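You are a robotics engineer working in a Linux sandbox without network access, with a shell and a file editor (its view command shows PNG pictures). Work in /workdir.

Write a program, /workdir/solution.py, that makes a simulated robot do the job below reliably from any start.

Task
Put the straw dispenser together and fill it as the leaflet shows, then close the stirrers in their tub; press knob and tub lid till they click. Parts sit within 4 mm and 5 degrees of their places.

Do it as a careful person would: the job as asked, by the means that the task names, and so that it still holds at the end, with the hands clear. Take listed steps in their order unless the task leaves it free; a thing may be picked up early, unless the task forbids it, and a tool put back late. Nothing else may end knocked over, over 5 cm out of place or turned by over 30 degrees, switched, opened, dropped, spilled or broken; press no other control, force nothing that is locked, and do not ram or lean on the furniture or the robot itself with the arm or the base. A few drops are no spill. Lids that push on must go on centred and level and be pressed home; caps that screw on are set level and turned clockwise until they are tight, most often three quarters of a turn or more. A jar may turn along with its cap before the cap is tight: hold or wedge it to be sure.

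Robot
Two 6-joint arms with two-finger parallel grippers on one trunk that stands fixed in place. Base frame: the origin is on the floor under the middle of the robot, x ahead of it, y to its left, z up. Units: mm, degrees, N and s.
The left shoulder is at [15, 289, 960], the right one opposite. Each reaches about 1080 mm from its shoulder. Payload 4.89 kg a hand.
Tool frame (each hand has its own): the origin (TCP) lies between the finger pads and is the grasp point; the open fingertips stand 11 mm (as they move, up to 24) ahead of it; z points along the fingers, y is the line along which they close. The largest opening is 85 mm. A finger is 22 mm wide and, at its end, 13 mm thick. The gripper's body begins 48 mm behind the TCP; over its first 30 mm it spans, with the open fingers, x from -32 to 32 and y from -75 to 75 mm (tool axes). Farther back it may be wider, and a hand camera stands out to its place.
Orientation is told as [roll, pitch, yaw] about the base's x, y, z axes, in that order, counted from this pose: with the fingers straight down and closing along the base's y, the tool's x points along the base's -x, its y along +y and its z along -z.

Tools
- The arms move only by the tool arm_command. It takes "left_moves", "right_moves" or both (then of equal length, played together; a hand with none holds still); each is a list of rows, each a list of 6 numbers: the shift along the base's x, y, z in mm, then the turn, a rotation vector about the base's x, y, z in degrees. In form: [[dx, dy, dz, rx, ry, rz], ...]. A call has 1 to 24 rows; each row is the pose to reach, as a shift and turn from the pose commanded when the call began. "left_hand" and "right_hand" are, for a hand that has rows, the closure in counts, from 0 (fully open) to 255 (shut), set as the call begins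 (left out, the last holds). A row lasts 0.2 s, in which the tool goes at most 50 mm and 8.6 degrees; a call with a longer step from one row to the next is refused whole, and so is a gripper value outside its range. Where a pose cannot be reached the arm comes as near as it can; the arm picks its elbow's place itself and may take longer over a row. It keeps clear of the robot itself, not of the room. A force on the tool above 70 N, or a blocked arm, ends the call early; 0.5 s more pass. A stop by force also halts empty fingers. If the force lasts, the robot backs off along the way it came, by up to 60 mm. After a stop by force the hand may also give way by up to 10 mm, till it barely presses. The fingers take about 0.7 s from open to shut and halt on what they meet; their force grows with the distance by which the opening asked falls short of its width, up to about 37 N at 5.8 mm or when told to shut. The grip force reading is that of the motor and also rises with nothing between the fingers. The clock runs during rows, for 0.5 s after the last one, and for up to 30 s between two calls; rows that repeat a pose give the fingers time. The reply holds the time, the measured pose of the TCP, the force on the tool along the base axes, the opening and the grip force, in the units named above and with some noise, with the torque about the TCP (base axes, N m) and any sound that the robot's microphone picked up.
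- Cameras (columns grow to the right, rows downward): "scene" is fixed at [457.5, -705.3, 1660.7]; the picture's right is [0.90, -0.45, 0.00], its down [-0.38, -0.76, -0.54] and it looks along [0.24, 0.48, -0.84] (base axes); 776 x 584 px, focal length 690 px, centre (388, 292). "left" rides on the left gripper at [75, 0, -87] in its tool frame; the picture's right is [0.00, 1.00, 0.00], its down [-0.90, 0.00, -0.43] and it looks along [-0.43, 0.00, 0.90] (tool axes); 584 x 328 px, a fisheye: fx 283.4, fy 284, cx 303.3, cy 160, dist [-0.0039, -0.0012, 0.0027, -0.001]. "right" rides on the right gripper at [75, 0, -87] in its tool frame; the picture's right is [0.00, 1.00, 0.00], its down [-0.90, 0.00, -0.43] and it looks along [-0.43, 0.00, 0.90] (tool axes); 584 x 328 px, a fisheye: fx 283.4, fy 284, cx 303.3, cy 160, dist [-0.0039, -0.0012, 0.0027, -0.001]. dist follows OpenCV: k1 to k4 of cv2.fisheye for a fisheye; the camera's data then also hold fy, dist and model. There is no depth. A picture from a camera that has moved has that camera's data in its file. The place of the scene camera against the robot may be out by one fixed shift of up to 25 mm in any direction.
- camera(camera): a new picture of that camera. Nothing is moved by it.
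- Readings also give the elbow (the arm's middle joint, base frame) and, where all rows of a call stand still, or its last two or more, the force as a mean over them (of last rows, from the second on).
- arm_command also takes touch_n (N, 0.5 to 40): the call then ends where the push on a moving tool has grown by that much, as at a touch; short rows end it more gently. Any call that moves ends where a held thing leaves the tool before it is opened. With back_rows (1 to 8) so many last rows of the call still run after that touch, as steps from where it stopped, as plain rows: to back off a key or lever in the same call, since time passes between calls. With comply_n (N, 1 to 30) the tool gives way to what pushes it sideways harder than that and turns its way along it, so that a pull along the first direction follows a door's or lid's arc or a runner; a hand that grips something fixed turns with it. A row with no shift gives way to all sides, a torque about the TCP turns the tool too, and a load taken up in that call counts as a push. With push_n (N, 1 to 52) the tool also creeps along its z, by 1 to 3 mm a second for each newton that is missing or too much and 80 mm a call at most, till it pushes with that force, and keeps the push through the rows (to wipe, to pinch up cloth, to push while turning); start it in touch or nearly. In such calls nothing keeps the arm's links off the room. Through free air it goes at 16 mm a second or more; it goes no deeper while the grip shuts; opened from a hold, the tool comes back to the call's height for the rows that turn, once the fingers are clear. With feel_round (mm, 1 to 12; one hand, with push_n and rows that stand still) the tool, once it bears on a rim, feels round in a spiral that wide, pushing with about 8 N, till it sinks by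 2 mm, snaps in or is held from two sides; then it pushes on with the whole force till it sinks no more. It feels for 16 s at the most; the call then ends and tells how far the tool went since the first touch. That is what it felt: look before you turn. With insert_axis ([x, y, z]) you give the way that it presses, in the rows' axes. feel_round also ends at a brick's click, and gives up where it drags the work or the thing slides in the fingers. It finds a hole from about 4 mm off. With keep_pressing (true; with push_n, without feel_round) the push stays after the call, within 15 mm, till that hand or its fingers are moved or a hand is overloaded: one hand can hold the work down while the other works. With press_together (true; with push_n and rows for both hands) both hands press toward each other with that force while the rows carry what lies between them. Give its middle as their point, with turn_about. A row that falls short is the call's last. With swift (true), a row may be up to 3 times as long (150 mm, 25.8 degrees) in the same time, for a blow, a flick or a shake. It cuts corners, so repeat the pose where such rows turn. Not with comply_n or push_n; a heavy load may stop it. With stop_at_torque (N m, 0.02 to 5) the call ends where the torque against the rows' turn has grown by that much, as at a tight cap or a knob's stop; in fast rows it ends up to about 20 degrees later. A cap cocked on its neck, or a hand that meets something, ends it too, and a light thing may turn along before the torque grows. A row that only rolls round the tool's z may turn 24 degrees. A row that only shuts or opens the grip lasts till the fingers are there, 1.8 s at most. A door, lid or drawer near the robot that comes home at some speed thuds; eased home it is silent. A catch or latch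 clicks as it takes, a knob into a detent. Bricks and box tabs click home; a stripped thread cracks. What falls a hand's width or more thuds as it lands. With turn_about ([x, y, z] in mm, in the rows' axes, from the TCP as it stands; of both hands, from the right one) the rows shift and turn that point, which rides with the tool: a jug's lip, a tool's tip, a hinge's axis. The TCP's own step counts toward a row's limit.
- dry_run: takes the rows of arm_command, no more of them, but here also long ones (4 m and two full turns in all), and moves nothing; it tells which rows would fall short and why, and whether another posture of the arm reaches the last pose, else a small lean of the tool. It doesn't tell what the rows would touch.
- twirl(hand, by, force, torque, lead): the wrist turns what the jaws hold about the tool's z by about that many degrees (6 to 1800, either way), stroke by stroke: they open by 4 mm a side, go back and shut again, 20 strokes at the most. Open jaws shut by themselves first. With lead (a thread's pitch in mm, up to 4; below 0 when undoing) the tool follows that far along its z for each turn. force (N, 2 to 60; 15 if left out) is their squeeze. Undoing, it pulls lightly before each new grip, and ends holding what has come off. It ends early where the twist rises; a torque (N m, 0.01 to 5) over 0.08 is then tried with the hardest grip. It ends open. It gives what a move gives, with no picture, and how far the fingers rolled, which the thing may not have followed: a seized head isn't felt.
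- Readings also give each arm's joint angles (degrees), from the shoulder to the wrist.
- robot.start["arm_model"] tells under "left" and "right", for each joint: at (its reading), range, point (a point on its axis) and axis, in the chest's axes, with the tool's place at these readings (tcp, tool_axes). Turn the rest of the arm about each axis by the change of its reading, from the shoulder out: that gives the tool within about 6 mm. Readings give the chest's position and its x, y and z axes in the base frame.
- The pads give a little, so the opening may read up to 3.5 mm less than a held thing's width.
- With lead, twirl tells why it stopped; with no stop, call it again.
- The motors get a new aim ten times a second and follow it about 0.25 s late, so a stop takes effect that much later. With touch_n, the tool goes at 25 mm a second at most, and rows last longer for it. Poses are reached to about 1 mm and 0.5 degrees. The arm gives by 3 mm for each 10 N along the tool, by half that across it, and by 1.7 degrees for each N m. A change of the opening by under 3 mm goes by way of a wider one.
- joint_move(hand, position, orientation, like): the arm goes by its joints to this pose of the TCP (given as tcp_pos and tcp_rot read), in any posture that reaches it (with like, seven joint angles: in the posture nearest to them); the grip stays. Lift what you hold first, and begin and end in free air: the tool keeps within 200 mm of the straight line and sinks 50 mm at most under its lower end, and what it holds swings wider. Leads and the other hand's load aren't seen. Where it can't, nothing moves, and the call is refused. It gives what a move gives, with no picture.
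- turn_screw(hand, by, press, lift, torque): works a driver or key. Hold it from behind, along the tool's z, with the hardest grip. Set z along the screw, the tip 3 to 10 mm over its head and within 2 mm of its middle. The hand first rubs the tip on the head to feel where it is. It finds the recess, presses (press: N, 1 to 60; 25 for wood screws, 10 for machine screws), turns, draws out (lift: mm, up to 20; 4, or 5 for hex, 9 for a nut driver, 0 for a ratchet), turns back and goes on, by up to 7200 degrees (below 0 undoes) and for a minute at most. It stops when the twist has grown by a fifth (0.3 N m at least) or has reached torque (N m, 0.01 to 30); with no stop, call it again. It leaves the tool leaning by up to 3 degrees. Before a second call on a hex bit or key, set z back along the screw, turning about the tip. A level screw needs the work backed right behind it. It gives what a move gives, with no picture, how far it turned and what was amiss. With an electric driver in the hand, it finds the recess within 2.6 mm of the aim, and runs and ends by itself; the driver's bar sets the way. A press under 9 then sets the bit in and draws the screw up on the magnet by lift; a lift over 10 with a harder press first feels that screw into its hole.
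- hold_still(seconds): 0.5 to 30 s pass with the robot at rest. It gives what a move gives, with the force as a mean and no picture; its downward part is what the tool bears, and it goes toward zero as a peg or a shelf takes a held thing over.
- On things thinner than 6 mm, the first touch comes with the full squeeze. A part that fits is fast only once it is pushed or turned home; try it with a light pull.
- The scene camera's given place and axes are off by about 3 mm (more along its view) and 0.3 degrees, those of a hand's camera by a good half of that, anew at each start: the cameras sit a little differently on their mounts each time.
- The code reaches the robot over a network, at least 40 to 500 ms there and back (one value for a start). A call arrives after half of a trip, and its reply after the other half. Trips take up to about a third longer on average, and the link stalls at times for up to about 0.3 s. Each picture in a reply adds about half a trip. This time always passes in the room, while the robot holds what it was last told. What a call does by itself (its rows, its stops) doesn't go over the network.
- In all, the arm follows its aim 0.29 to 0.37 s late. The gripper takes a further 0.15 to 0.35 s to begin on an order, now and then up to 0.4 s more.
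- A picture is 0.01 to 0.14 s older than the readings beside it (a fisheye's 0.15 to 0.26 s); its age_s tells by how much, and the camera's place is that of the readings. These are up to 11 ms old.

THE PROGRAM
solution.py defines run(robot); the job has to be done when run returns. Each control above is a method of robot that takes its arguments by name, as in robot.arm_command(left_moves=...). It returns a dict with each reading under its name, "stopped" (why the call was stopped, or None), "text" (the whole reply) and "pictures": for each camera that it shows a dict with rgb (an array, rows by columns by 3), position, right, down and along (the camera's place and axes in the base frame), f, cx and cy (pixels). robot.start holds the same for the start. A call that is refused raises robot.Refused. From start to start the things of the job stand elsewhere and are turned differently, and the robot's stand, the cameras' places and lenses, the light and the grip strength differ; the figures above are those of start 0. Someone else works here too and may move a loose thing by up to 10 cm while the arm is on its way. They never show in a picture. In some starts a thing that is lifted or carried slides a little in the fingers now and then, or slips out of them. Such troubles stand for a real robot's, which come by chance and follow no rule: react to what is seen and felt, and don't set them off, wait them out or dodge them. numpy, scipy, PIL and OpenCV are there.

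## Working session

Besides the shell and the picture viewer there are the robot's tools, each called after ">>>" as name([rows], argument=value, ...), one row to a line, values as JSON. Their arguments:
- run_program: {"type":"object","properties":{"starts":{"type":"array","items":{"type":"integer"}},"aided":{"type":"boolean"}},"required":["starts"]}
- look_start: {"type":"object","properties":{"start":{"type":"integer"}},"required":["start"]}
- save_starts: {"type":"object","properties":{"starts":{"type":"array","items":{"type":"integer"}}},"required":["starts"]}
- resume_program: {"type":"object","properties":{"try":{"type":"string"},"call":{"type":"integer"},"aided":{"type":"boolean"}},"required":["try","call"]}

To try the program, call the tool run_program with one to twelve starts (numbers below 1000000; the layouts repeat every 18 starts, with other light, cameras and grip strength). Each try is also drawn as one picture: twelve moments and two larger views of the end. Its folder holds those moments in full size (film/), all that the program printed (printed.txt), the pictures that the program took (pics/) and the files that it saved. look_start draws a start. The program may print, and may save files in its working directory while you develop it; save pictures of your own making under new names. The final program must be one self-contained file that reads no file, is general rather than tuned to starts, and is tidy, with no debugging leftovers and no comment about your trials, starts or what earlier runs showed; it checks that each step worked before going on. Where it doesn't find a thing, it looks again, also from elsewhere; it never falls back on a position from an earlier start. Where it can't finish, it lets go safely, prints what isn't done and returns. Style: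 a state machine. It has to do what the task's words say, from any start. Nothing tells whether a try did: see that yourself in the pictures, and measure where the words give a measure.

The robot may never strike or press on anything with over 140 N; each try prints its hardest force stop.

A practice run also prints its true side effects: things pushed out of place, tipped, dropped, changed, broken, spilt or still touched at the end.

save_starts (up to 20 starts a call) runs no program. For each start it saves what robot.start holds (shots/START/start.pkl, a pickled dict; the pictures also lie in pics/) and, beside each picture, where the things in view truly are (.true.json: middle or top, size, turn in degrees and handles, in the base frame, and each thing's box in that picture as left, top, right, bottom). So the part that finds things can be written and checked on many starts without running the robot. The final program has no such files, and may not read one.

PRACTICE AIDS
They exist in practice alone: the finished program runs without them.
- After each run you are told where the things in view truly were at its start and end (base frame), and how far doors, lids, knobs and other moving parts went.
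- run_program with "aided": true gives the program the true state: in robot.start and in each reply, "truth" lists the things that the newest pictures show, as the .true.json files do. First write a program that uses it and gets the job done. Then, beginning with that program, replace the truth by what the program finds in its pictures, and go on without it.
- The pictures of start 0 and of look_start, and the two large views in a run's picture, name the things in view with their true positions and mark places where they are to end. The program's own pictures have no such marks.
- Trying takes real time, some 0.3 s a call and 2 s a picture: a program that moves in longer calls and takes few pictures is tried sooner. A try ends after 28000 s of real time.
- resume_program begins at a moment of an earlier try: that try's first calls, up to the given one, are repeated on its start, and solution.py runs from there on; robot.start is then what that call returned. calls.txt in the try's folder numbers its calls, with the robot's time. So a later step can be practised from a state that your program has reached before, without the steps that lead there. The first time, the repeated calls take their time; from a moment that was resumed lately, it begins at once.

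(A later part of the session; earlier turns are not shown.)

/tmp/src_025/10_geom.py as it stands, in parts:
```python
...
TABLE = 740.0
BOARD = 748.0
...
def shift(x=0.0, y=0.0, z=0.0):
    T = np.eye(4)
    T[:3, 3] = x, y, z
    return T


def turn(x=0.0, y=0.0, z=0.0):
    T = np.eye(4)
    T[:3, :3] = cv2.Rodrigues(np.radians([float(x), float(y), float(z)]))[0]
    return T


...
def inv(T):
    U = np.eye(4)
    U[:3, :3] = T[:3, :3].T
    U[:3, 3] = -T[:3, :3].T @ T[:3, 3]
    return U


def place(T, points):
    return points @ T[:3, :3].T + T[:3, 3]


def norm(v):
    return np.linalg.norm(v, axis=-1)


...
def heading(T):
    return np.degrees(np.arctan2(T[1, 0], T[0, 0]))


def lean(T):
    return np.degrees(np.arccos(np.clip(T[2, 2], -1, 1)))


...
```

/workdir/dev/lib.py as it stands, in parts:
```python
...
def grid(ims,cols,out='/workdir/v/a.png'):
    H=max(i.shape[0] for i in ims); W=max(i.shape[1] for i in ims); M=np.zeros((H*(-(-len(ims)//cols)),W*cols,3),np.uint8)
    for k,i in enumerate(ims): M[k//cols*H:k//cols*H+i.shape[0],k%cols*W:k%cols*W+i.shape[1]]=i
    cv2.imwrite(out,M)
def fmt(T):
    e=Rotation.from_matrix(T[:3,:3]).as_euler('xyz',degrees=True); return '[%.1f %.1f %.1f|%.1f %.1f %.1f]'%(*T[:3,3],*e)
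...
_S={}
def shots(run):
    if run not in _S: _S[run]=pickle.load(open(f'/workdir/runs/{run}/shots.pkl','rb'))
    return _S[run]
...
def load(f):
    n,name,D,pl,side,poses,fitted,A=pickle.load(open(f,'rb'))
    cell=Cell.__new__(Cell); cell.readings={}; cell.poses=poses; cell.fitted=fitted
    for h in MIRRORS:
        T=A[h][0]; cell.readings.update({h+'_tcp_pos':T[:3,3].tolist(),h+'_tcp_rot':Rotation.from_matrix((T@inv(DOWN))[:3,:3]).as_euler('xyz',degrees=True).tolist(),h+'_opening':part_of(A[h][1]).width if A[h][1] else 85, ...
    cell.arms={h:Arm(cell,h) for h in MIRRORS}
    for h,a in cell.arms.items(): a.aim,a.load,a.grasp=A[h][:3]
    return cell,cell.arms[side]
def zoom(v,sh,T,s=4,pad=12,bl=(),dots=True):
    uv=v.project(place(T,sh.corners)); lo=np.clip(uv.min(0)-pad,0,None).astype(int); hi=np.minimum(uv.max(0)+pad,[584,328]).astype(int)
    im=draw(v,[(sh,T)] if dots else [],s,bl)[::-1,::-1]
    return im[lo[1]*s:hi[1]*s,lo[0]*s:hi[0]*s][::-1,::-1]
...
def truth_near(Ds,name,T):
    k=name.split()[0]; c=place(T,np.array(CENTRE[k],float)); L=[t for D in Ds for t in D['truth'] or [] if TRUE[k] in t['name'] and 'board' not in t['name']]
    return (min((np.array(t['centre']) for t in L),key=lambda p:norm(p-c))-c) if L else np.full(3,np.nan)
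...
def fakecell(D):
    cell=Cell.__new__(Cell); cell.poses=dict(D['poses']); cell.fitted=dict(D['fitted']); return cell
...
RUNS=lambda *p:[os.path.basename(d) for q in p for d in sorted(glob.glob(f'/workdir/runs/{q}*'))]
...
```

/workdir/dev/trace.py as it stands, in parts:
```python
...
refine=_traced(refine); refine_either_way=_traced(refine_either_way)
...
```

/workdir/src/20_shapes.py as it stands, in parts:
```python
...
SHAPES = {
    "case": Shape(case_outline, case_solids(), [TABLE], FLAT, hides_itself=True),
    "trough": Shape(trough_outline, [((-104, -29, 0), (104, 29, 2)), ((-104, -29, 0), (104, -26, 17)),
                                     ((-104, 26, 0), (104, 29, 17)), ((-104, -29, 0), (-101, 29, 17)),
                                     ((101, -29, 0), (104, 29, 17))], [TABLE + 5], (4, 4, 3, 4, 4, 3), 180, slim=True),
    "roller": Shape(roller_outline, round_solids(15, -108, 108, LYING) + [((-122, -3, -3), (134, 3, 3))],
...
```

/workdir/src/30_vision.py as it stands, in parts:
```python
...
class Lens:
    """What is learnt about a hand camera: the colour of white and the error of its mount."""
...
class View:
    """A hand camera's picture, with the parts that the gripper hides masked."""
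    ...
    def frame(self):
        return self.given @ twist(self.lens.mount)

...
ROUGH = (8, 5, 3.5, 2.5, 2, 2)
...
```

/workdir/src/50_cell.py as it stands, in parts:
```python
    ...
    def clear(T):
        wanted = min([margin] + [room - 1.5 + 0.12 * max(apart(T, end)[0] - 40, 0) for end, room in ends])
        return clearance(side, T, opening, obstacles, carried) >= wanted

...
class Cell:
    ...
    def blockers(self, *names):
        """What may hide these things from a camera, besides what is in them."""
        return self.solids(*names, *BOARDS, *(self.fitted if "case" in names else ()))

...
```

```bash
cd /workdir; cat dev/trace.py; echo ------; cat dev/lib.py; echo -----; cat dev/mock.py; echo ----; cat dev/sum.sh dev/tr.sh dev/build.sh dev/ed.py; ls runs
```

```text
# ---- development tracing (not part of the final program)
import pickle, os, sys, time, traceback, warnings
warnings.filterwarnings("ignore","Gimbal")
np.set_printoptions(precision=1, suppress=True, linewidth=200)
LOG=open('trace.txt','w',buffering=1)
def log(*a): print(*a,file=LOG)
def fmt(T):
    e=Rotation.from_matrix(T[:3,:3]).as_euler('xyz',degrees=True); return '[%.1f %.1f %.1f|%.1f %.1f %.1f]'%(*T[:3,3],*e)
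KNOWN=('tcp_pos','tcp_rot','ft_force','wrist_torque','opening:','finger_force','joint angles','elbow','chest','joints allow','mean','truth')
TRUE={'case':'case','trough':'trough','roller':'grooved','knob':'knob','window':'window','straw':'jumbo','cover':'cover','tub':'stirrer tub','bundle':'bundle','lid':'tub lid'}
class Spy:
    def __init__(s,robot): s.robot=robot; s.start=robot.start; s.n=0; s.Refused=robot.Refused; s.job=None; s.shots={}; s.last={}
    def __getattr__(s,name):
        def f(**k):
            s.n+=1; r=getattr(s.robot,name)(**k); j=s.job; cell=j.cell
            if name=='camera':
                a=cell.arms[k['camera']]; p=dict(r['pictures'][k['camera']]); png=cv2.imencode('.png',p.pop('rgb'))[1]
                s.shots[s.n]=dict(pic=p,png=png,side=a.side,tool=a.tool,opening=a.opening,truth=r.get('truth'),mount=a.lens.mount.copy(),white=a.lens.white,poses=dict(cell.poses),fitted=dict(cell.fitted),grasp=a.grasp,load=a.load,name=j.name,state=s.state)
                o=''; a=j.arm
                for t in r.get('truth') or []:
                    c=np.array(t['centre'])
                    if TRUE.get(j.name.split()[0],'#') in t['name'] and 'board' not in t['name']:
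                        if a.load and norm(c-a.tool[:3,3])<120: o+=f" T-inhand {place(inv(a.held),c)} yaw {t['yaw']-heading(a.held):.0f} tilt {t['tilt']}"
                        elif s.state=='check' and 'case' in cell.poses and norm(c-cell.poses['case'][:3,3])<260: o+=f" T-case {place(inv(cell.poses['case']),c)} yaw {t['yaw']-heading(cell.poses['case']):.0f} tilt {t['tilt']}"
                        elif j.name in cell.poses and norm(c-cell.poses[j.name][:3,3])<150 and 'jumbo' not in t['name']: o+=f" T-lying {place(inv(cell.poses[j.name]),c)} yaw {t['yaw']-heading(cell.poses[j.name]):.0f} tilt {t['tilt']}"
                    if 'jumbo' not in t['name']:
                        if t['name'] in s.last and norm(c-s.last[t['name']])>6 and TRUE.get(j.name.split()[0],'#') not in t['name']: o+=f" MOVED {t['name']} {c-s.last[t['name']]}"
                        s.last[t['name']]=c
                log(f"  {s.n} pic {k['camera']}",o)
            else:
                h='left' if 'left_moves' in k else 'right' if 'right_moves' in k else k.get('hand',j.arm.side)
                ex=[l[:90] for l in r['text'].split('\n') if l and not any(w in l for w in KNOWN) and not l.startswith('t:')]
                old=cell.readings; cell.readings=r; a=cell.arms[h]; C=cell.poses.get('case',np.eye(4))
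                if ex or 'touch_n' in k or s.state not in('survey','locate','choose'):
                    log(f"  {s.n} t{r['t']:.0f} {h[0]}{len(k.get(h+'_moves',[]))}{'T' if 'touch_n' in k else ''}",fmt(inv(C)@a.held) if a.load else fmt(inv(C)@a.tool@DOWN),f"F{C[:3,:3].T@np.array(r[h+'_ft_force'])} M{(C[:3,:3].T@np.array(r[h+'_wrist_torque'])*100).round().astype(int)} o{r[h+'_opening']} g{r[h+'_finger_force']}",*ex)
                cell.readings=old
            return r
        return f
_SH={id(v.outline):k for k,v in SHAPES.items()}
def _traced(fn):
    def g(shape,guess,views,*a,**k):
        f=fn(shape,guess,views,*a,**k); who=sys._getframe(1).f_code.co_name
        if who not in('find','refine_either_way','g','<listcomp>') and not (who=='case_views' and len(views)==1 and 'pivot' in k and max(np.abs(step_between(guess,f.pose)[:3]))<1.5): log(f'    {fn.__name__}@{who} {_SH.get(id(shape.outline))} x{len(views)} d{fmt(inv(guess)@f.pose)} share {f.share:.2f} merit {f.merit:.0f}')
        return f
    return g
refine=_traced(refine); refine_either_way=_traced(refine_either_way)
_find=find
def find(shape,views,*a,**k):
    F=_find(shape,views,*a,**k)
    if sys._getframe(1).f_code.co_name!='confirm' or shape.outline is not case_outline: log(f'    find {_SH.get(id(shape.outline))}',*[f'{fmt(f.pose)}{f.share:.2f}' for f in F[:4 if shape.outline is straw_outline else 2]])
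    return F
def _state(name):
    fn=getattr(Job,name)
    def g(self):
        spy=self.cell.robot; outer='run' in(sys._getframe(1).f_code.co_name,sys._getframe(2).f_code.co_name if sys._getframe(1).f_code.co_name=='_stop' else 0)
        if outer:
            spy.state=name; log(f'== {name} {self.name} n{spy.n} t{self.cell.readings["t"]:.0f} cpu{time.process_time():.0f}')
            if name in('choose','recover','carry'):
                self.cell.robot=None; pickle.dump((spy.n,name,{k:v for k,v in vars(self).items() if k not in('cell','arm','views','plan')},self.plan and tuple(self.plan),self.arm.side,self.cell.poses,self.cell.fitted,{s:(a.aim,a.load,a.grasp,vars(a.lens),a.open_view and {k:v for k,v in vars(a.open_view).items() if k not in('image','lens','free')}|{'free':cv2.imencode('.png',a.open_view.free.astype(np.uint8))[1]}) for s,a in self.cell.arms.items()}),open(f'state_{spy.n}.pkl','wb')); self.cell.robot=spy
        g0=self.arm.grasp
        try: r=fn(self)
        except Trouble as t: log('!! TROUBLE',t); raise
        if name=='align': log('    slid',fmt(inv(self.arm.grasp)@g0),'watched',self.watched,'obs',fmt(inv(self.cell.poses['case'])@self.cell.other(self.arm).tool@DOWN))
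        if name=='choose' and self.plan: log('    plan',self.plan.side,round(self.plan.cost),fmt(self.plan.hold@DOWN),self.plan.drop,'HOME' if self.plan.home is not None else '')
        return r
    g.__name__=name; setattr(Job,name,g)
for _n in 'survey arrange choose locate pick carry align insert release check recover finish give_up'.split()+[n for n in('press','thread','put_back','seek','inspect') if hasattr(Job,n)]: _state(_n)
def run(robot):
    spy=Spy(robot); job=Job(spy); spy.job=job; spy.state=''
    try:
        if robot.start['t']>0:
            n,name,D,pl,side,job.cell.poses,job.cell.fitted,A=pickle.load(open(open('/workdir/dev/resume.txt').read().strip(),'rb'))
            spy.n=n; vars(job).update(D); job.plan=pl and Plan(*pl); job.arm=job.cell.arms[side]
            for s,a in job.cell.arms.items(): a.aim,a.load,a.grasp,L,W=A[s]; vars(a.lens).update(L); a.open_view=View.__new__(View); vars(a.open_view).update(W,lens=a.lens,free=cv2.imdecode(W['free'],0).astype(np.float32))
            if not job.homes:
                import glob; d=os.path.dirname(open('/workdir/dev/resume.txt').read().strip()); job.homes=pickle.load(open(min(glob.glob(d+'/state_*'),key=lambda f:int(f.split('_')[-1][:-4])),'rb'))[5]
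            first=[getattr(job,name)]; survey=job.survey
            def start():
                del job.survey; return first[0]
            job.survey=start
        job.run()
    except Exception: log(traceback.format_exc()); raise
    finally: pickle.dump(spy.shots,open('shots.pkl','wb'))
------
import glob,pickle,json,sys,os
exec(''.join(open(f).read() for f in sorted(glob.glob('/workdir/src/*.py'))))
np.set_printoptions(precision=2,suppress=True,linewidth=170)
CAM=shift(75,0,-87); CAM[:3,:3]=np.array([[0,1,0],[-0.903,0,-0.4297],[-0.4297,0,0.903]]).T
def oldview(f,lens,opening=85):
    P=pickle.load(open(f+'.pkl','rb'))['pic']; G=shift(*P['position']); G[:3,:3]=np.c_[P['right'],P['down'],P['along']]
    return View(P,lens,G@inv(CAM),opening)
def draw(view,items,scale=1.5,blockers=()):
    im=np.clip(view.image[...,::-1]*0.8,0,1)**0.7*255; im=im*(0.75+0.25*view.free[...,None]); im[...,0]+=20*(1-view.free)
    im=cv2.resize(np.clip(im,0,255).astype(np.uint8),None,fx=scale,fy=scale,interpolation=cv2.INTER_CUBIC)
    for sh,T in items:
        rows=view.edges(sh,T,blockers)
        if not len(rows): continue
        uv,n,d,s=match_edges(view,rows,1.5)
        for p,dd,ss in zip(uv,d,s): cv2.circle(im,(int(p[0]*scale*8-4),int(p[1]*scale*8-4)),7,(0,255,0) if ss>0 and abs(dd)<0.9 else (0,0,255),-1,cv2.LINE_AA,3)
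    return np.ascontiguousarray(im[::-1,::-1])
def grid(ims,cols,out='/workdir/v/a.png'):
    H=max(i.shape[0] for i in ims); W=max(i.shape[1] for i in ims); M=np.zeros((H*(-(-len(ims)//cols)),W*cols,3),np.uint8)
    for k,i in enumerate(ims): M[k//cols*H:k//cols*H+i.shape[0],k%cols*W:k%cols*W+i.shape[1]]=i
    cv2.imwrite(out,M)
def fmt(T):
    e=Rotation.from_matrix(T[:3,:3]).as_euler('xyz',degrees=True); return '[%.1f %.1f %.1f|%.1f %.1f %.1f]'%(*T[:3,3],*e)
def snapview(f,lens=None):
    D=pickle.load(open(f+'.pkl','rb'))
    if lens is None: lens=Lens(); lens.mount=D['mount']; lens.white=D['white']
    return View(D['pic'],lens,D['tool'],round(D['opening'])),D
def ortho(v,C,o,u,w,ur,vr,s=9,gain=1.3,step=5):
    U,W=np.meshgrid(np.arange(ur[0],ur[1],1/s),np.arange(vr[1],vr[0],-1/s))
    P=place(C,np.array(o,float)+U[...,None]*u+W[...,None]*w)
    im=cv2.remap(v.image,(v.project(P)-.5).astype(np.float32),None,cv2.INTER_CUBIC)[...,::-1]
    im=np.ascontiguousarray((np.clip(im*gain,0,1)**.6*255).astype(np.uint8))
    for b in range(vr[0],vr[1],step):
        y=int((vr[1]-b)*s); cv2.line(im,(0,y),(8,y),(0,0,255)); cv2.putText(im,str(b),(10,y+4),0,.4,(0,0,255))
        for a in range(ur[0],ur[1],step): cv2.circle(im,(int((a-ur[0])*s),y),1,(0,0,255),-1)
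    for b in range(ur[0],ur[1],step):
        y=int((b-ur[0])*s); cv2.line(im,(y,0),(y,8),(0,0,255)); cv2.putText(im,str(b),(y-8,20),0,.4,(0,0,255))
    cv2.putText(im,str(place(inv(C),v.frame[:3,3]).round())+str(o),(60,50),0,.5,(255,0,0))
    return im
from PIL import Image
_S={}
def shots(run):
    if run not in _S: _S[run]=pickle.load(open(f'/workdir/runs/{run}/shots.pkl','rb'))
    return _S[run]
def shot(run,n,lens=None):
    S=shots(run); D=S[n]; pic=dict(D['pic'])
    if 'png' in D: pic['rgb']=cv2.imdecode(D['png'],1)
    else:
        F=[f for f in sorted(glob.glob(f'/workdir/runs/{run}/pics/*.png')) if '/000_' not in f]
        pic['rgb']=np.array(Image.open(F[sorted(S).index(n)]).convert('RGB'))
    if lens is None: lens=Lens(); lens.mount=D['mount']; lens.white=D['white']
    return View(pic,lens,D['tool'],round(D['opening'])),D
def load(f):
    n,name,D,pl,side,poses,fitted,A=pickle.load(open(f,'rb'))
    cell=Cell.__new__(Cell); cell.readings={}; cell.poses=poses; cell.fitted=fitted
    for h in MIRRORS:
        T=A[h][0]; cell.readings.update({h+'_tcp_pos':T[:3,3].tolist(),h+'_tcp_rot':Rotation.from_matrix((T@inv(DOWN))[:3,:3]).as_euler('xyz',degrees=True).tolist(),h+'_opening':part_of(A[h][1]).width if A[h][1] else 85,h+'_joint angles':np.insert(joints_for(h,T),2,0).tolist()})
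    cell.arms={h:Arm(cell,h) for h in MIRRORS}
    for h,a in cell.arms.items(): a.aim,a.load,a.grasp=A[h][:3]
    return cell,cell.arms[side]
def zoom(v,sh,T,s=4,pad=12,bl=(),dots=True):
    uv=v.project(place(T,sh.corners)); lo=np.clip(uv.min(0)-pad,0,None).astype(int); hi=np.minimum(uv.max(0)+pad,[584,328]).astype(int)
    im=draw(v,[(sh,T)] if dots else [],s,bl)[::-1,::-1]
    return im[lo[1]*s:hi[1]*s,lo[0]*s:hi[0]*s][::-1,::-1]
TRUE={'case':'case','trough':'trough','roller':'grooved','knob':'knob','window':'window','straw':'jumbo','cover':'cover','tub':'stirrer tub','bundle':'bundle','lid':'tub lid'}
CENTRE={'roller':(6,0,0),'trough':(0,0,8.5),'window':(0,0,41.5),'cover':(0,0,23),'tub':(0,0,59),'bundle':(0,0,57),'lid':(0,0,6),'knob':(0,0,0),'straw':(0,0,0)}
def truth_near(Ds,name,T):
    k=name.split()[0]; c=place(T,np.array(CENTRE[k],float)); L=[t for D in Ds for t in D['truth'] or [] if TRUE[k] in t['name'] and 'board' not in t['name']]
    return (min((np.array(t['centre']) for t in L),key=lambda p:norm(p-c))-c) if L else np.full(3,np.nan)
def hand(D): return moved(D['tool'],hand_solids(round(D['opening'])))+arm_solids(D['side'],joints_for(D['side'],D['tool']) if joints_for(D['side'],D['tool']) is not None else np.zeros(6))
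def fakecell(D):
    cell=Cell.__new__(Cell); cell.poses=dict(D['poses']); cell.fitted=dict(D['fitted']); return cell
def pairs(run,state):
    S=shots(run); ns=[n for n,d in S.items() if d['state']==state]; k=0
    while k<len(ns)-1:
        a,b=ns[k:k+2]
        if b-a<=4 and S[a]['side']!=S[b]['side']:
            (v,D),(w,E)=shot(run,a),shot(run,b); v.others=hand(E) if b-a==1 else []; w.others=hand(D); cell=fakecell(D); sh=cell.shape('case')
            bl=cell.blockers('case')+(moved(D['tool']@inv(D['grasp']),shape_of(D['name']).solids) if D['load'] else [])
            case=cell.poses['case']=refine(sh,cell.poses['case'],[v,w],CASE_PLAY,bl,ROUGH).pose
            yield a,cell,[u.displaced(case@inv(refine(sh,case,[u],CAMERA_PLAY,bl,pivot=inv(case)@u.frame).pose)) for u in (v,w)],D,E; k+=2
        else: k+=1
RUNS=lambda *p:[os.path.basename(d) for q in p for d in sorted(glob.glob(f'/workdir/runs/{q}*'))]
def aligns(*kinds):
    for f in sorted(glob.glob('/tmp/al/*.pkl')):
        for a in pickle.load(open(f,'rb')):
            if kinds and a['name'] not in kinds: continue
            V=[]
            for pic,png,m,w,tool,given,o,others in a['views']:
                L=Lens(); L.mount,L.white=m,w; pic=dict(pic,rgb=cv2.imdecode(png,1),position=given[:3,3],right=given[:3,0],down=given[:3,1],along=given[:3,2]); V.append(View(pic,L,tool,o,others))
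            yield a,V
-----
# kinematic mock: python3 dev/mock.py START [fault ...]; vision answers come from the mock's world
import sys,os,glob,pickle,time
_start=int(sys.argv[1]); FAULTS=sys.argv[2:]
exec(open('/workdir/dev/sv.py').read())
os.makedirs(f'/tmp/mock{_start}',exist_ok=True); os.chdir(f'/tmp/mock{_start}')
_V,WORLD,_tr=survey(18+_start%18); WORLD={k:v for k,v in WORLD.items()}
WORLD.setdefault('leaflet',shift(1022,-1 if _start%18==1 else -69,740))
_D=pickle.load(open(glob.glob(f'/workdir/runs/01[45]_start{18+_start%18}/survey.pkl')[0],'rb')); _pic=_D[0]['pic']
_S0=pickle.load(open(f'/workdir/shots/{_start%18}/start.pkl','rb'))
_rng=np.random.default_rng(_start); FULL='full' in FAULTS
def _kind(shape): return next(k.split()[0] for k,v in SHAPES.items() if v.outline is shape.outline)
def _same(shape): return [T for n,T in WORLD.items() if n.split()[0]==_kind(shape)]
def _like(shape,T,guess):
    tw=[T@turn(z=a) for a in np.arange(0,360,shape.period or 2)]
    if _kind(shape)=='bundle': tw+=[U@shift(z=114)@turn(y=180) for U in tw]
    if _kind(shape) in('straw','roller','knob'): tw=[U@turn(x=a) for U in tw for a in range(0,360,5)]
    return min(tw,key=lambda U:apart(U,guess)[1])
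_refine,_scatter,_findr=refine,scatter,find; _seen=set()
def _once(key): r=key not in _seen; _seen.add(key); return r or FULL
def refine(shape,guess,views,play,*a,**k):
    if _once((sys._getframe(2).f_code.co_name,sys._getframe(1).f_code.co_name)): _refine(shape,guess,views,play,*a,**{**k,'calibrate':False})
    T=_like(shape,min(_same(shape),key=lambda U:apart(U,guess)[0]),guess); d=apart(T,guess)
    return Fit(T,90,100) if d[0]<(45 if _kind(shape)=='straw' else 12) and d[1]<15 else Fit(guess,10,100)
def scatter(shape,guess,*a,**k):
    if _once('scatter'): _scatter(shape,guess,*a,**k)
    return guess
def evidence(*a): return 0
def find(shape,views,region,blockers=(),keep=4,yaws=None,hints=(),fallen=False):
    if _once(("find",fallen,bool(hints))): _findr(shape,views[:1],region,blockers,1,yaws,hints,fallen)
    c=np.array([region[0]+region[1],region[2]+region[3]])/2
    return [Fit(T,90,100) for T in sorted(_same(shape),key=lambda T:norm(T[:2,3]-c)) if (fallen or not shape.toppled(T)) and region[0]<T[0,3]<region[1] and region[2]<T[1,3]<region[3] and (not blockers or gap(moved(T,shape.solids),blockers)>-6)]
class Mock:
    class Refused(Exception): pass
    def __init__(s):
        s.T={}; s.o={'left':85,'right':85}; s.held={}; s.t=0; s.lift={}; s.least={}
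        for h in MIRRORS: s.T[h]=shift(*_S0[h+'_tcp_pos'])@DOWN
        s.start=s.reply()
    def reply(s,stopped=None,text=''):
        r=dict(t=s.t,stopped=stopped,text=text,pictures={})
        for h,T in s.T.items():
            q=joints_for(h,T); assert q is not None,('unreachable',h,fmt(T))
            r.update({h+'_tcp_pos':T[:3,3].tolist(),h+'_tcp_rot':Rotation.from_matrix((T@inv(DOWN))[:3,:3]).as_euler('xyz',degrees=True).tolist(),h+'_opening':s.o[h],h+'_finger_force':0,h+'_ft_force':[0,0,-13.5*(s.held.get(h,[0])[0]=='case')],h+'_wrist_torque':[0,0,0],h+'_joint angles':np.insert(q,2,0).tolist()})
        return r
    def camera(s,camera):
        G=s.T[camera]@CAM; r=s.reply(); r['pictures'][camera]=dict(_pic,position=G[:3,3],right=G[:3,0],down=G[:3,1],along=G[:3,2]); return r
    def hold_still(s,seconds): s.t+=seconds; return s.reply()
    def arm_command(s,touch_n=None,**k):
        h='left' if 'left_moves' in k else 'right'; rows=np.array(k[h+'_moves']); assert 1<=len(rows)<=24
        T0=s.T[h]; prev=T0; s.t+=0.2*len(rows)+0.7; text=''
        if h+'_hand' in k:
            w=(255-k[h+'_hand'])/3
            if h in s.held:
                n=s.held[h][0]
                if w>part_of(n).width:
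                    del s.held[h]; C=WORLD['case']
                    if n!='case' and apart(WORLD[n],C@part_of(n).seat)[0]<35: WORLD[n]=C@part_of(n).rest
                    elif n!='case': print('   mock: let go of',n,'at',fmt(WORLD[n]))
            elif w<s.o[h]:
                near=[n for n in WORLD if n.split()[0] in PARTS and w<part_of(n).width and gap(moved(WORLD[n],shape_of(n).solids),[box((-3,-part_of(n).width/2,-5),(3,part_of(n).width/2,fingertip(part_of(n).width)),T0)])<0]
                if near: n=min(near,key=lambda n:n=='case'); s.held[h]=n,inv(T0)@WORLD[n]; s.lift[h]=WORLD[n].copy()
            s.o[h]=part_of(s.held[h][0]).width if h in s.held else w
        for i,row in enumerate(rows):
            T=stepped(T0,row); d=apart(prev,T); assert d[0]<=50.01 and d[1]<=8.61,d; prev=T
            if h in s.held:
                n,G=s.held[h]; U=T@G
                if touch_n and n!='case':
                    C=WORLD['case']; p=part_of(n); e=unit(p.entry); off=(inv(C)@U)[:3,3]-p.seat[:3,3]; depth=off@e
                    if 'catch:'+n in FAULTS and depth<15 and norm(off)<30: FAULTS.remove('catch:'+n); return s.reply('touch')
                    if depth<0 and norm(off)<30:
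                        s.T[h]=shift(*-depth*(C[:3,:3]@e))@T; WORLD[n]=s.T[h]@G
                        return s.reply('touch','heard: snap' if p.clicks and 'mute:'+n not in FAULTS else '')
                if touch_n and n=='case' and U[2,3]<TABLE: s.T[h]=raised(T,TABLE-U[2,3]); WORLD[n]=s.T[h]@G; return s.reply('touch')
                if n=='case':
                    for m in WORLD:
                        if m.split()[0] in PARTS and m!='case' and apart(WORLD[m],WORLD[n]@part_of(m).rest)[0]<1: WORLD[m]=U@part_of(m).rest
                WORLD[n]=U
                f=[f for f in FAULTS if f.startswith('slip:'+n)]
                if f and U[2,3]>s.lift[h][2,3]+50:
                    FAULTS.remove(f[0]); WORLD[n]=shift(8,5,0)@s.lift[h]; del s.held[h]; s.T[h]=T; s.o[h]=0
                    while f[0].endswith(':over') and (lean(WORLD[n])<45 or gap(moved(WORLD[n],shape_of(n).solids),[b for m in WORLD if m!=n and 'board' not in m for b in moved(WORLD[m],shape_of(m).solids)])<3): WORLD[n]=shift(*_rng.normal(size=2)*25)@shift(*s.lift[h][:2,3],0)@shift(-45,20,TABLE+{'tub':29,'bundle':20,'knob':20}[n])@turn(z=_rng.uniform(0,360))@turn(y=-90 if n=='knob' and 'up' not in FAULTS else 90)
                    return s.reply('the held thing left the tool')
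            s.T[h]=T
        for f in [f for f in FAULTS if f.startswith('move:')]:
            _,n,when=f.split(':')
            if s.t>float(when): FAULTS.remove(f); WORLD[n]=shift(-30,12)@WORLD[n]; print('   mock: moved',n)
        return s.reply()
exec(open('/workdir/dev/trace.py').read())
_t=time.time(); run(Mock()); print('start',_start,'cpu',round(time.time()-_t),[l for l in open('trace.txt') if l.startswith('==')][-1].strip(),'unwatched',sum('watched False' in l for l in open('trace.txt')))
----
#!/bin/bash
# sum.sh runs/NNN_*: troubles and timing
for d in "$@"; do echo "--- $d $(grep '^==' $d/trace.txt | tail -1)"; grep -E "^==|TROUBLE|MOVED|Error" $d/trace.txt | awk '/^==/{s=$2" "$3" "$4" "$5;next}{print "   "s": "substr($0,1,150)}'; done
#!/bin/bash
# tr.sh run from-regex count [width]: trace lines, without plain pictures and case fits
awk -v a="$2" '$0~a{p=1} p{print}' /workdir/runs/$1/trace.txt | grep -vE "pic (left|right) *$|@case_views case x2|^    find" | sed -E 's/stopped in row [0-9]+ \((left|right) hand\): the force on the tool changed.*/TOUCH/; s/ cpu[0-9]+//; s/  +/ /g; s/refine(_either_way)?@//; s/ merit -?[0-9]+//; s/-0\.0/0/g; s/ watched True obs/ obs/' | uniq -f3 | head -$3 | cut -c1-${4:-130}
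#!/bin/bash
# build.sh [extra files]: src/* plus extras -> solution.py
cd /workdir; cat src/*.py "$@" > solution.py; python3 -m py_compile solution.py && wc -l solution.py
def edit(p,*pairs):
    p='/workdir/src/'+p; s=open(p).read()
    for a,b in pairs:
        assert s.count(a)==1,(p,a,s.count(a)); s=s.replace(a,b)
    open(p,'w').write(s)
def between(p,a,b,new):
    p='/workdir/src/'+p; s=open(p).read(); i=s.index(a); j=s.index(b,i) if b else len(s); open(p,'w').write(s[:i]+new+s[j:])
002_start0
003_start13
004_start4
005_start4
006_start4
007_start4
008_start4
009_start15
010_start15
011_start15
012_start15
013_start15
014_start18
014_start19
014_start20
014_start21
014_start22
014_start23
014_start24
014_start25
014_start26
015_start27
015_start28
015_start29
015_start30
015_start31
015_start32
015_start33
015_start34
015_start35
016_start19
016_start31
017_start19
019_start31
021_start19
021_start31
021_start40
021_start41
021_start42
021_start43
022_start31
022_start36
022_start38
022_start39
022_start44
022_start52
023_start39
024_start52
025_start38
025_start39
025_start45
025_start46
025_start47
025_start48
025_start49
025_start52
026_start53
026_start54
026_start55
026_start56
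026_start57
026_start58
026_start59
026_start60
026_start63
026_start68
027_start59
028_start59
029_start61
029_start62
029_start64
029_start65
029_start66
029_start67
029_start69
029_start70
029_start73
029_start74
029_start76
029_start77
```

```bash
cd /workdir; mkdir -p /tmp/src_029; cp src/*.py /tmp/src_029/; cat > dev/q.py <<'E'
exec(open('/workdir/dev/lib.py').read())
# cache trough locate/pick shots with truth
out=[]
for run in RUNS('025','026','029'):
    S=shots(run); ns=sorted(n for n,d in S.items() if d['name']=='trough' and d['state'] in('locate','pick') and 'trough' in d['poses'])
    k=0
    while k<len(ns):
        if S[ns[k]]['state']=='locate' and k+1<len(ns) and S[ns[k+1]]['state']=='locate':
            g=ns[k:k+2]; k+=2
            if k<len(ns) and S[ns[k]]['state']=='pick': g.append(ns[k]); k+=1
            out.append((run,g,[S[n] for n in g]))
        else: k+=1
    _S.clear()
pickle.dump(out,open('/tmp/trough.pkl','wb'))
for run,g,Ds in out:
    t=[t for D in Ds for t in D['truth'] or [] if 'trough' in t['name']]
    print(run,g,fmt(Ds[0]['poses']['trough']),t and (t[0]['centre'],t[0]['yaw'],t[0]['tilt']))
print(t[0])
E
python3 dev/q.py
```

```text
025_start38 [60, 62, 64] [1033.2 -376.9 747.1|0.8 3.4 9.1] ([1033.0, -376.0, 754.0], -171.0, 3)
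025_start39 [59, 61, 63] [900.4 -396.7 747.5|1.0 -0.2 89.9] ([897.0, -395.0, 756.0], -90.0, 0)
025_start45 [37, 39, 41] [977.1 -287.0 748.9|2.8 3.4 38.1] ([979.0, -284.0, 754.0], 39.0, 3)
025_start46 [37, 39, 41] [988.7 -364.4 738.8|5.0 -2.6 137.2] ([988.0, -365.0, 754.0], 137.0, 3)
025_start47 [37, 39, 41] [815.6 -439.2 744.4|3.1 3.0 29.5] ([817.0, -437.0, 754.0], 30.0, 3)
025_start48 [37, 39, 41] [913.9 -308.1 743.6|-2.0 -2.2 176.2] ([913.0, -310.0, 754.0], 175.0, 3)
025_start49 [37, 39, 41] [747.6 -394.6 748.8|2.0 -0.9 90.3] ([747.0, -395.0, 756.0], -90.0, 0)
025_start52 [58, 60, 62] [965.9 -299.4 746.7|7.3 -3.6 165.5] ([967.0, -301.0, 755.0], -15.0, 3)
026_start53 [58, 60, 63] [964.2 -388.9 746.5|2.4 3.4 23.3] ([967.0, -391.0, 755.0], 24.0, 3)
026_start54 [96, 98, 100] [961.6 -455.8 745.5|-0.8 -3.1 171.6] ([963.0, -456.0, 754.0], 172.0, 3)
026_start55 [59, 61, 63] [985.0 -364.2 745.1|8.3 2.4 74.9] ([987.0, -362.0, 755.0], 75.0, 7)
026_start56 [59, 61, 63] [1033.5 -373.8 746.0|-1.0 3.6 9.1] ([1033.0, -376.0, 754.0], -171.0, 3)
026_start56 [97, 99, 101] [1032.2 -375.5 744.8|0.1 3.4 9.1] ([1033.0, -376.0, 754.0], -171.0, 3)
026_start57 [59, 61, 63] [898.6 -394.4 746.8|3.6 -0.4 90.2] ([897.0, -395.0, 756.0], -90.0, 0)
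026_start58 [37, 39, 41] [824.0 -517.1 746.5|3.5 3.2 20.2] ([825.0, -519.0, 754.0], -160.0, 3)
026_start58 [63, 65, 67] [824.7 -517.9 746.6|-3.0 -3.0 -159.7] ([824.0, -519.0, 755.0], -160.0, 3)
026_start58 [91, 93, 96] [823.5 -518.0 746.7|-2.8 -2.9 -160.1] ([832.0, -518.0, 754.0], -161.0, 3)
026_start58 [117, 119, 121] [828.6 -517.0 741.8|-3.6 2.6 19.0] ([823.0, -517.0, 754.0], -160.0, 3)
026_start59 [37, 39, 41] [928.7 -407.4 744.1|-0.7 -2.6 169.8] ([927.0, -408.0, 754.0], 170.0, 3)
026_start60 [38, 40, 42] [938.8 -402.6 745.0|7.9 2.7 61.5] ([940.0, -403.0, 755.0], 62.0, 5)
026_start63 [37, 39, 42] [977.3 -284.1 746.5|3.3 3.0 38.1] ([979.0, -284.0, 754.0], 39.0, 3)
026_start68 [59, 61, 63] [837.4 -260.7 747.5|3.5 -0.1 85.6] ([839.0, -260.0, 756.0], -94.0, 0)
029_start61 [37, 39, 41] [922.8 -541.4 744.2|4.3 1.6 46.1] ([922.0, -541.0, 755.0], 45.0, 4)
029_start62 [61, 63, 65] [872.5 -378.7 743.4|6.5 -1.8 108.4] ([873.0, -379.0, 754.0], 108.0, 5)
029_start62 [95, 97, 99] [950.7 -400.9 739.6|2.2 -0.1 109.6] ([950.0, -401.0, 748.0], 110.0, 0)
029_start62 [134, 136, 138] [919.0 -386.9 739.3|2.1 -0.1 107.7] ([918.0, -386.0, 748.0], 108.0, 0)
029_start64 [37, 39, 41] [985.8 -362.4 748.4|5.3 -2.7 137.4] ([988.0, -366.0, 754.0], 137.0, 3)
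029_start65 [37, 39, 41] [818.9 -440.0 739.4|0.3 2.7 29.7] ([817.0, -437.0, 754.0], 30.0, 3)
029_start66 [37, 39] [913.9 -312.1 743.5|2.3 -3.4 174.9] ([912.0, -310.0, 754.0], 175.0, 3)
029_start66 [69, 71, 73] [912.7 -310.0 745.0|-0.8 -3.4 175.1] ([912.0, -310.0, 754.0], 175.0, 3)
029_start67 [37, 39, 41] [747.2 -396.1 748.5|2.2 0.8 89.4] ([747.0, -395.0, 756.0], -90.0, 0)
029_start69 [37, 39, 41] [847.0 -396.7 740.1|2.0 2.2 18.6] ([845.0, -395.0, 754.0], 18.0, 3)
029_start69 [76, 78, 80] [879.4 -490.2 742.4|0.4 -2.3 151.3] ([879.0, -490.0, 753.0], -29.0, 2)
029_start70 [58, 60, 62] [966.3 -300.0 747.9|4.1 -3.4 165.2] ([967.0, -301.0, 755.0], -15.0, 3)
029_start73 [58, 60, 62] [984.2 -363.1 748.6|8.8 2.2 74.9] ([987.0, -363.0, 755.0], 75.0, 7)
029_start74 [58, 60, 62] [1035.0 -375.2 746.5|-1.5 3.7 9.0] ([1033.0, -376.0, 754.0], -171.0, 3)
029_start74 [92, 94, 96] [1088.4 -379.0 741.3|-3.5 2.4 7.9] ([1087.0, -378.0, 753.0], -172.0, 2)
029_start74 [108, 110, 112] [1035.0 -375.2 746.5|-1.5 3.7 9.0] ([1033.0, -375.0, 754.0], -171.0, 3)
029_start76 [37, 39, 41] [826.1 -520.8 741.8|2.9 3.3 20.2] ([825.0, -518.0, 754.0], -160.0, 3)
029_start77 [37, 39, 41] [924.0 -408.4 745.7|-1.2 -3.0 169.6] ([927.0, -408.0, 754.0], 170.0, 3)
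029_start77 [75, 77, 79] [928.1 -408.4 744.3|-1.0 -2.8 169.6] ([927.0, -408.0, 754.0], 170.0, 3)
029_start77 [114, 116, 118] [890.0 -387.6 746.2|-1.4 -3.6 174.3] ([890.0, -387.0, 755.0], 174.0, 4)
{'name': 'straw trough', 'centre': [890.0, -387.0, 755.0], 'size': [208.0, 58.0, 17.0], 'yaw': 174.0, 'tilt': 4, 'foot_top_z': [740.0, 771.0]}
```

```bash
cd /workdir; cat > dev/q.py <<'E'
exec(open('/workdir/dev/lib.py').read())
out=pickle.load(open('/tmp/trough.pkl','rb'))
def vw(D):
    L=Lens(); L.mount,L.white=D['mount'],D['white']; return View(dict(D['pic'],rgb=cv2.imdecode(D['png'],1)),L,D['tool'],round(D['opening']))
ims=[]
for run,g,Ds in out:
    if (run,g[0]) in (('026_start56',59),('029_start77',37),('029_start69',37)):
        V=[vw(D) for D in Ds]; cell=fakecell(Ds[0]); sh=SHAPES['trough']
        f=refine(sh,Ds[0]['poses']['trough'],V[:2],sh.play,cell.blockers('trough'),ROUGH)
        print(run,fmt(f.pose),f.share,truth_near(Ds,'trough',f.pose),[place(inv(f.pose),v.frame[:3,3]) for v in V])
        ims+=[zoom(v,sh,f.pose,3,15) for v in V[:2]]
grid(ims,2)
E
python3 dev/q.py
```

```text
026_start56 [1032.4 -373.7 741.8|-4.2 1.7 8.9] 0.9065934065934066 [ 0.5  -2.94  3.71] [array([ -51.01, -102.28,  205.49]), array([-53.04, -42.19, 207.16]), array([-143.21,  -30.05,  142.42])]
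029_start69 [844.5 -397.5 745.8|6.1 2.2 18.4] 0.5970785652082062 [-0.09  3.31 -0.25] [array([ -2.81, -67.98, 211.05]), array([ -4.34,  -7.08, 205.15]), array([-118.44,   52.57,  155.72])]
029_start77 [925.9 -407.4 744.0|7.3 -0.3 168.7] 0.81397740138334 [ 0.86 -1.68  1.55] [array([  0.51, 115.98, 198.85]), array([  3.29,  55.19, 206.3 ]), array([ 96.  , -17.33, 162.35])]
```

View /workdir/v/a.png

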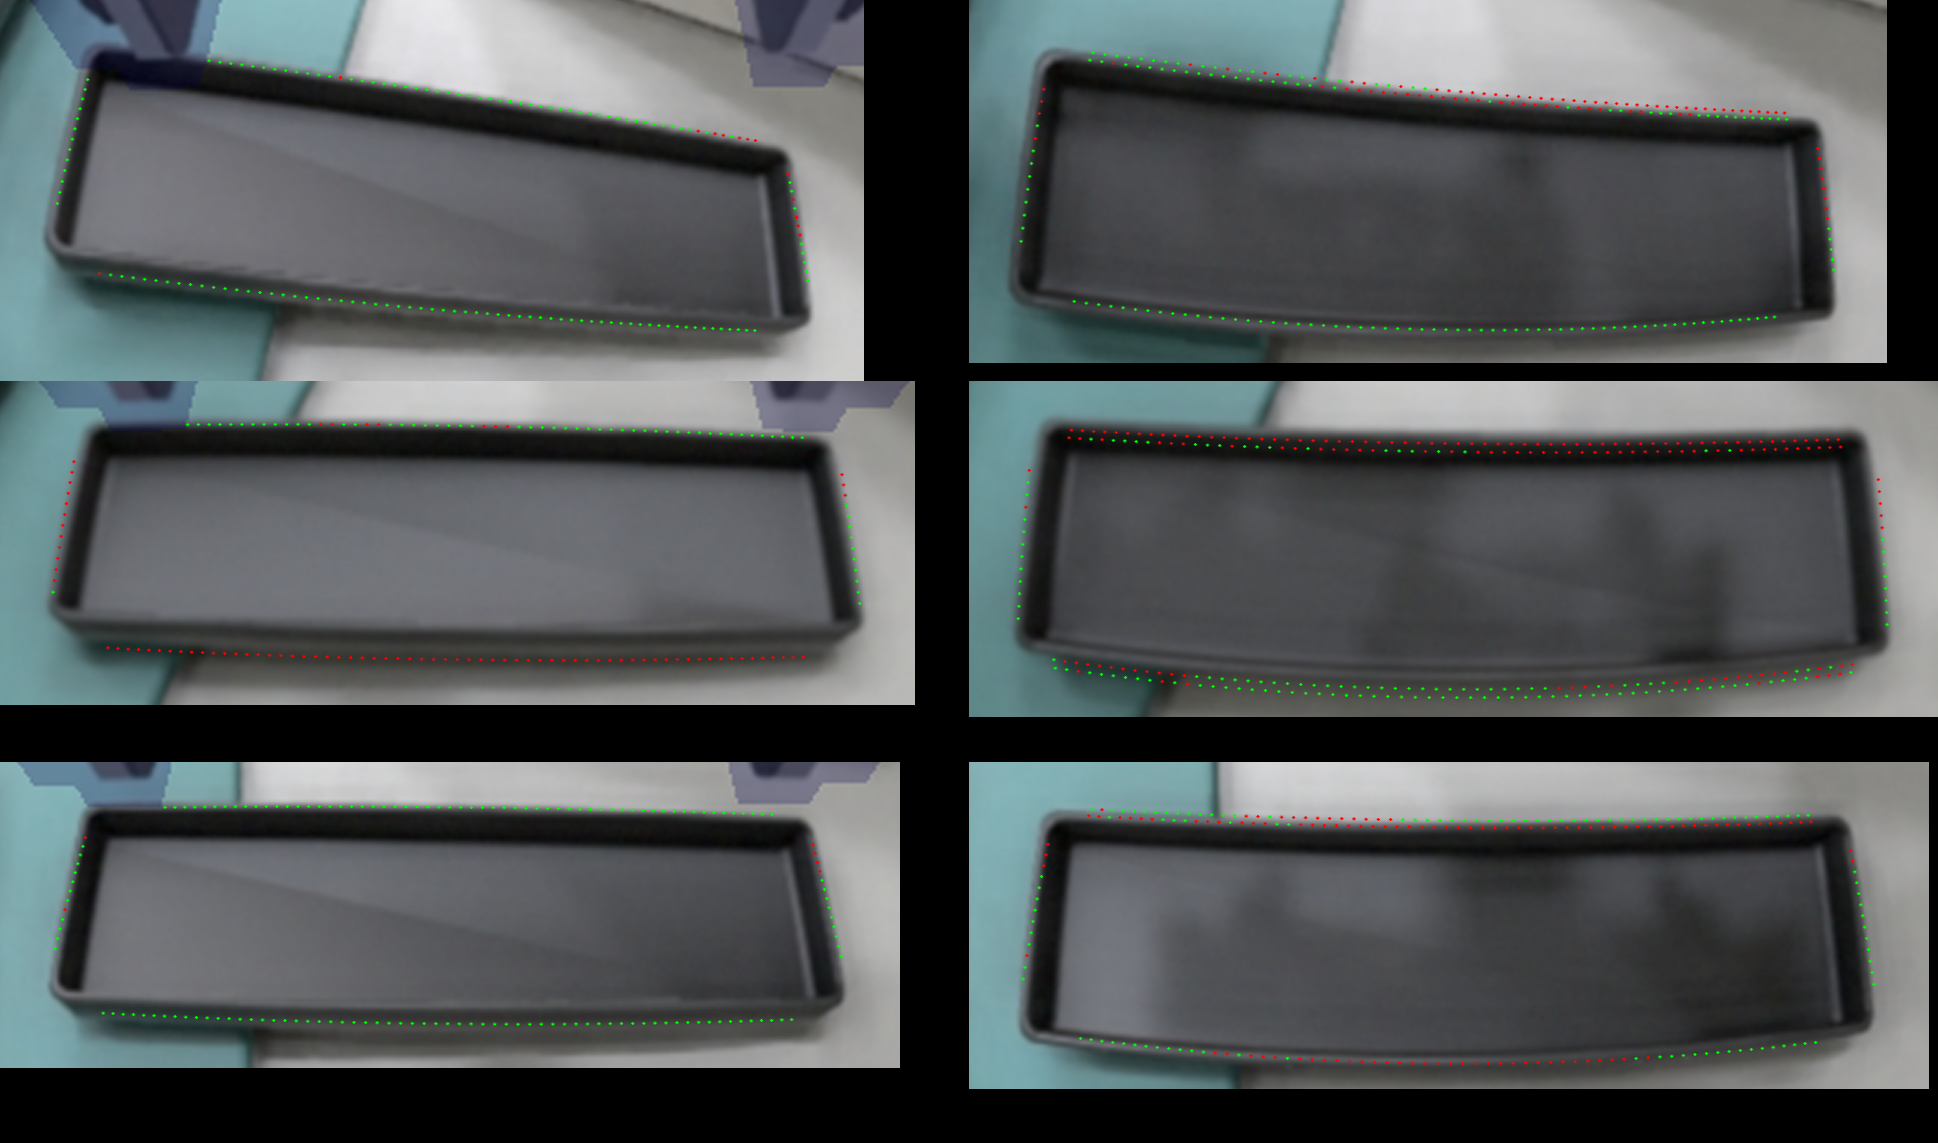

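```bash
cd /workdir; cat > dev/t10.py <<'E'
exec(open('/workdir/dev/lib.py').read())
out=pickle.load(open('/tmp/trough.pkl','rb'))
def vw(D):
    L=Lens(); L.mount,L.white=D['mount'],D['white']; return View(dict(D['pic'],rgb=cv2.imdecode(D['png'],1)),L,D['tool'],round(D['opening']))
CASES=[]
for run,g,Ds in out:
    T=Ds[0]['poses']['trough']; t=[t for D in Ds[:2] for t in D['truth'] or [] if 'trough' in t['name']]
    if not t or norm(np.array(t[0]['centre'])-place(T,np.array([0,0,8.5])))>9: continue
    CASES.append((run,g,[vw(D) for D in Ds],T,fakecell(Ds[0]).blockers('trough'),t[0],Ds[0]['poses']))
def resting(T,poses):
    """z, roll, pitch of the trough lying on table and board"""
    from scipy.optimize import linprog
    F=shift(*T[:2,3],0)@turn(z=heading(T)); g=np.stack(np.meshgrid(np.linspace(-101,101,102),np.linspace(-26.5,26.5,28)),-1).reshape(-1,2)
    P=place(inv(poses['board 1'])@F,np.c_[g,0*g[:,0]]); h=np.where((abs(P[:,0])<159)&(abs(P[:,1])<134),BOARD,TABLE)
    r=linprog([1,0,0],-np.c_[np.ones(len(g)),g],-h,bounds=[(None,None)]*3).x
    return F@shift(z=r[0])@turn(np.degrees(r[2]),-np.degrees(r[1]),0)
def truepose(T,t,poses):
    U=resting(T,poses); U=shift(*(np.array(t['centre'])-place(U,np.array([0,0,8.5])))[:2])@U; return resting(U,poses)
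E
cat > dev/q.py <<'E'
exec(open('/workdir/dev/t10.py').read())
for run,g,V,T,bl,t,poses in CASES:
    U=truepose(T,t,poses); print(run,fmt(U),'z',round(place(U,np.array([0,0,8.5]))[2],1),t['centre'][2],'tilt',round(lean(U),1),t['tilt'])
E
python3 dev/q.py
```

```text
025_start38 [1032.5 -376.0 745.8|0.5 3.1 9.1] z 754.2 754.0 tilt 3.2 3
025_start39 [897.0 -395.0 748.0|0.0 0.0 89.9] z 756.5 756.0 tilt 0.0 0
025_start45 [978.5 -284.0 745.5|2.0 2.6 38.2] z 753.9 754.0 tilt 3.3 3
025_start46 [987.5 -365.0 745.3|2.2 -2.4 137.2] z 753.7 754.0 tilt 3.3 3
025_start47 [816.5 -437.0 745.4|1.4 2.7 29.6] z 753.8 754.0 tilt 3.0 3
025_start48 [912.5 -310.0 745.8|0.2 -3.3 176.2] z 754.3 754.0 tilt 3.3 3
025_start49 [747.0 -395.0 748.0|0.0 0.0 90.3] z 756.5 756.0 tilt 0.0 0
025_start52 [966.5 -301.0 746.1|0.8 -3.3 165.4] z 754.6 755.0 tilt 3.4 3
026_start53 [966.5 -391.0 746.1|1.6 3.1 23.4] z 754.6 755.0 tilt 3.4 3
026_start54 [962.5 -456.0 745.8|0.7 -3.1 171.5] z 754.3 754.0 tilt 3.2 3
026_start55 [985.9 -362.0 746.3|7.1 1.7 75.1] z 754.7 755.0 tilt 7.3 7
026_start56 [1032.5 -376.0 745.8|0.5 3.2 9.2] z 754.3 754.0 tilt 3.2 3
026_start56 [1032.5 -376.0 745.7|0.5 3.1 9.1] z 754.2 754.0 tilt 3.1 3
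026_start57 [897.0 -395.0 748.0|0.0 0.0 90.2] z 756.5 756.0 tilt 0.0 0
026_start58 [824.5 -519.0 745.9|1.2 3.0 20.2] z 754.3 754.0 tilt 3.2 3
026_start58 [823.5 -519.0 745.9|-1.2 -3.0 -159.6] z 754.4 755.0 tilt 3.3 3
026_start58 [831.5 -518.0 745.6|-1.1 -2.9 -160.1] z 754.1 754.0 tilt 3.1 3
026_start58 [822.5 -517.0 745.9|1.1 3.1 19.1] z 754.4 754.0 tilt 3.3 3
026_start59 [926.6 -408.0 745.2|0.4 -2.8 169.8] z 753.7 754.0 tilt 2.9 3
026_start60 [939.2 -403.0 746.7|4.6 2.6 61.8] z 755.2 755.0 tilt 5.3 5
026_start63 [978.5 -284.0 745.4|2.0 2.5 38.2] z 753.9 754.0 tilt 3.2 3
026_start68 [839.0 -260.0 748.0|-0.0 0.0 85.6] z 756.5 756.0 tilt 0.0 0
029_start61 [921.4 -541.0 746.1|2.6 2.8 46.2] z 754.6 755.0 tilt 3.8 4
029_start62 [872.3 -379.0 745.2|4.7 -1.7 108.2] z 753.7 754.0 tilt 5.0 5
029_start62 [950.0 -401.0 740.0|0.0 0.0 109.6] z 748.5 748.0 tilt 0.0 0
029_start62 [918.0 -386.0 740.0|0.0 0.0 107.7] z 748.5 748.0 tilt 0.0 0
029_start64 [987.5 -366.0 745.4|2.3 -2.4 137.3] z 753.8 754.0 tilt 3.4 3
029_start65 [816.6 -437.0 745.4|1.4 2.7 29.8] z 753.9 754.0 tilt 3.0 3
029_start66 [911.5 -310.0 745.9|0.3 -3.3 174.9] z 754.4 754.0 tilt 3.3 3
029_start66 [911.5 -310.0 745.9|-0.0 -3.3 175.1] z 754.3 754.0 tilt 3.3 3
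029_start67 [747.0 -395.0 748.0|0.0 0.0 89.4] z 756.5 756.0 tilt 0.0 0
029_start69 [844.6 -395.0 745.1|0.9 2.6 18.6] z 753.5 754.0 tilt 2.8 3
029_start69 [878.7 -489.8 744.1|0.0 -2.3 151.3] z 752.6 753.0 tilt 2.3 2
029_start70 [966.5 -301.0 746.1|0.9 -3.2 165.1] z 754.6 755.0 tilt 3.4 3
029_start73 [985.9 -363.0 746.4|7.2 1.7 75.1] z 754.8 755.0 tilt 7.4 7
029_start74 [1032.5 -376.0 745.9|0.5 3.2 9.1] z 754.3 754.0 tilt 3.2 3
029_start74 [1086.7 -378.0 744.2|0.3 2.3 7.9] z 752.7 753.0 tilt 2.3 2
029_start74 [1032.5 -375.0 745.7|0.5 3.1 9.1] z 754.2 754.0 tilt 3.2 3
029_start76 [824.5 -518.0 745.9|1.2 3.0 20.3] z 754.4 754.0 tilt 3.2 3
029_start77 [926.6 -408.0 745.0|0.0 -2.9 169.6] z 753.5 754.0 tilt 2.9 3
029_start77 [926.6 -408.0 745.1|0.4 -2.8 169.6] z 753.6 754.0 tilt 2.8 3
029_start77 [889.4 -387.0 746.7|0.2 -3.8 174.3] z 755.2 755.0 tilt 3.8 4
```

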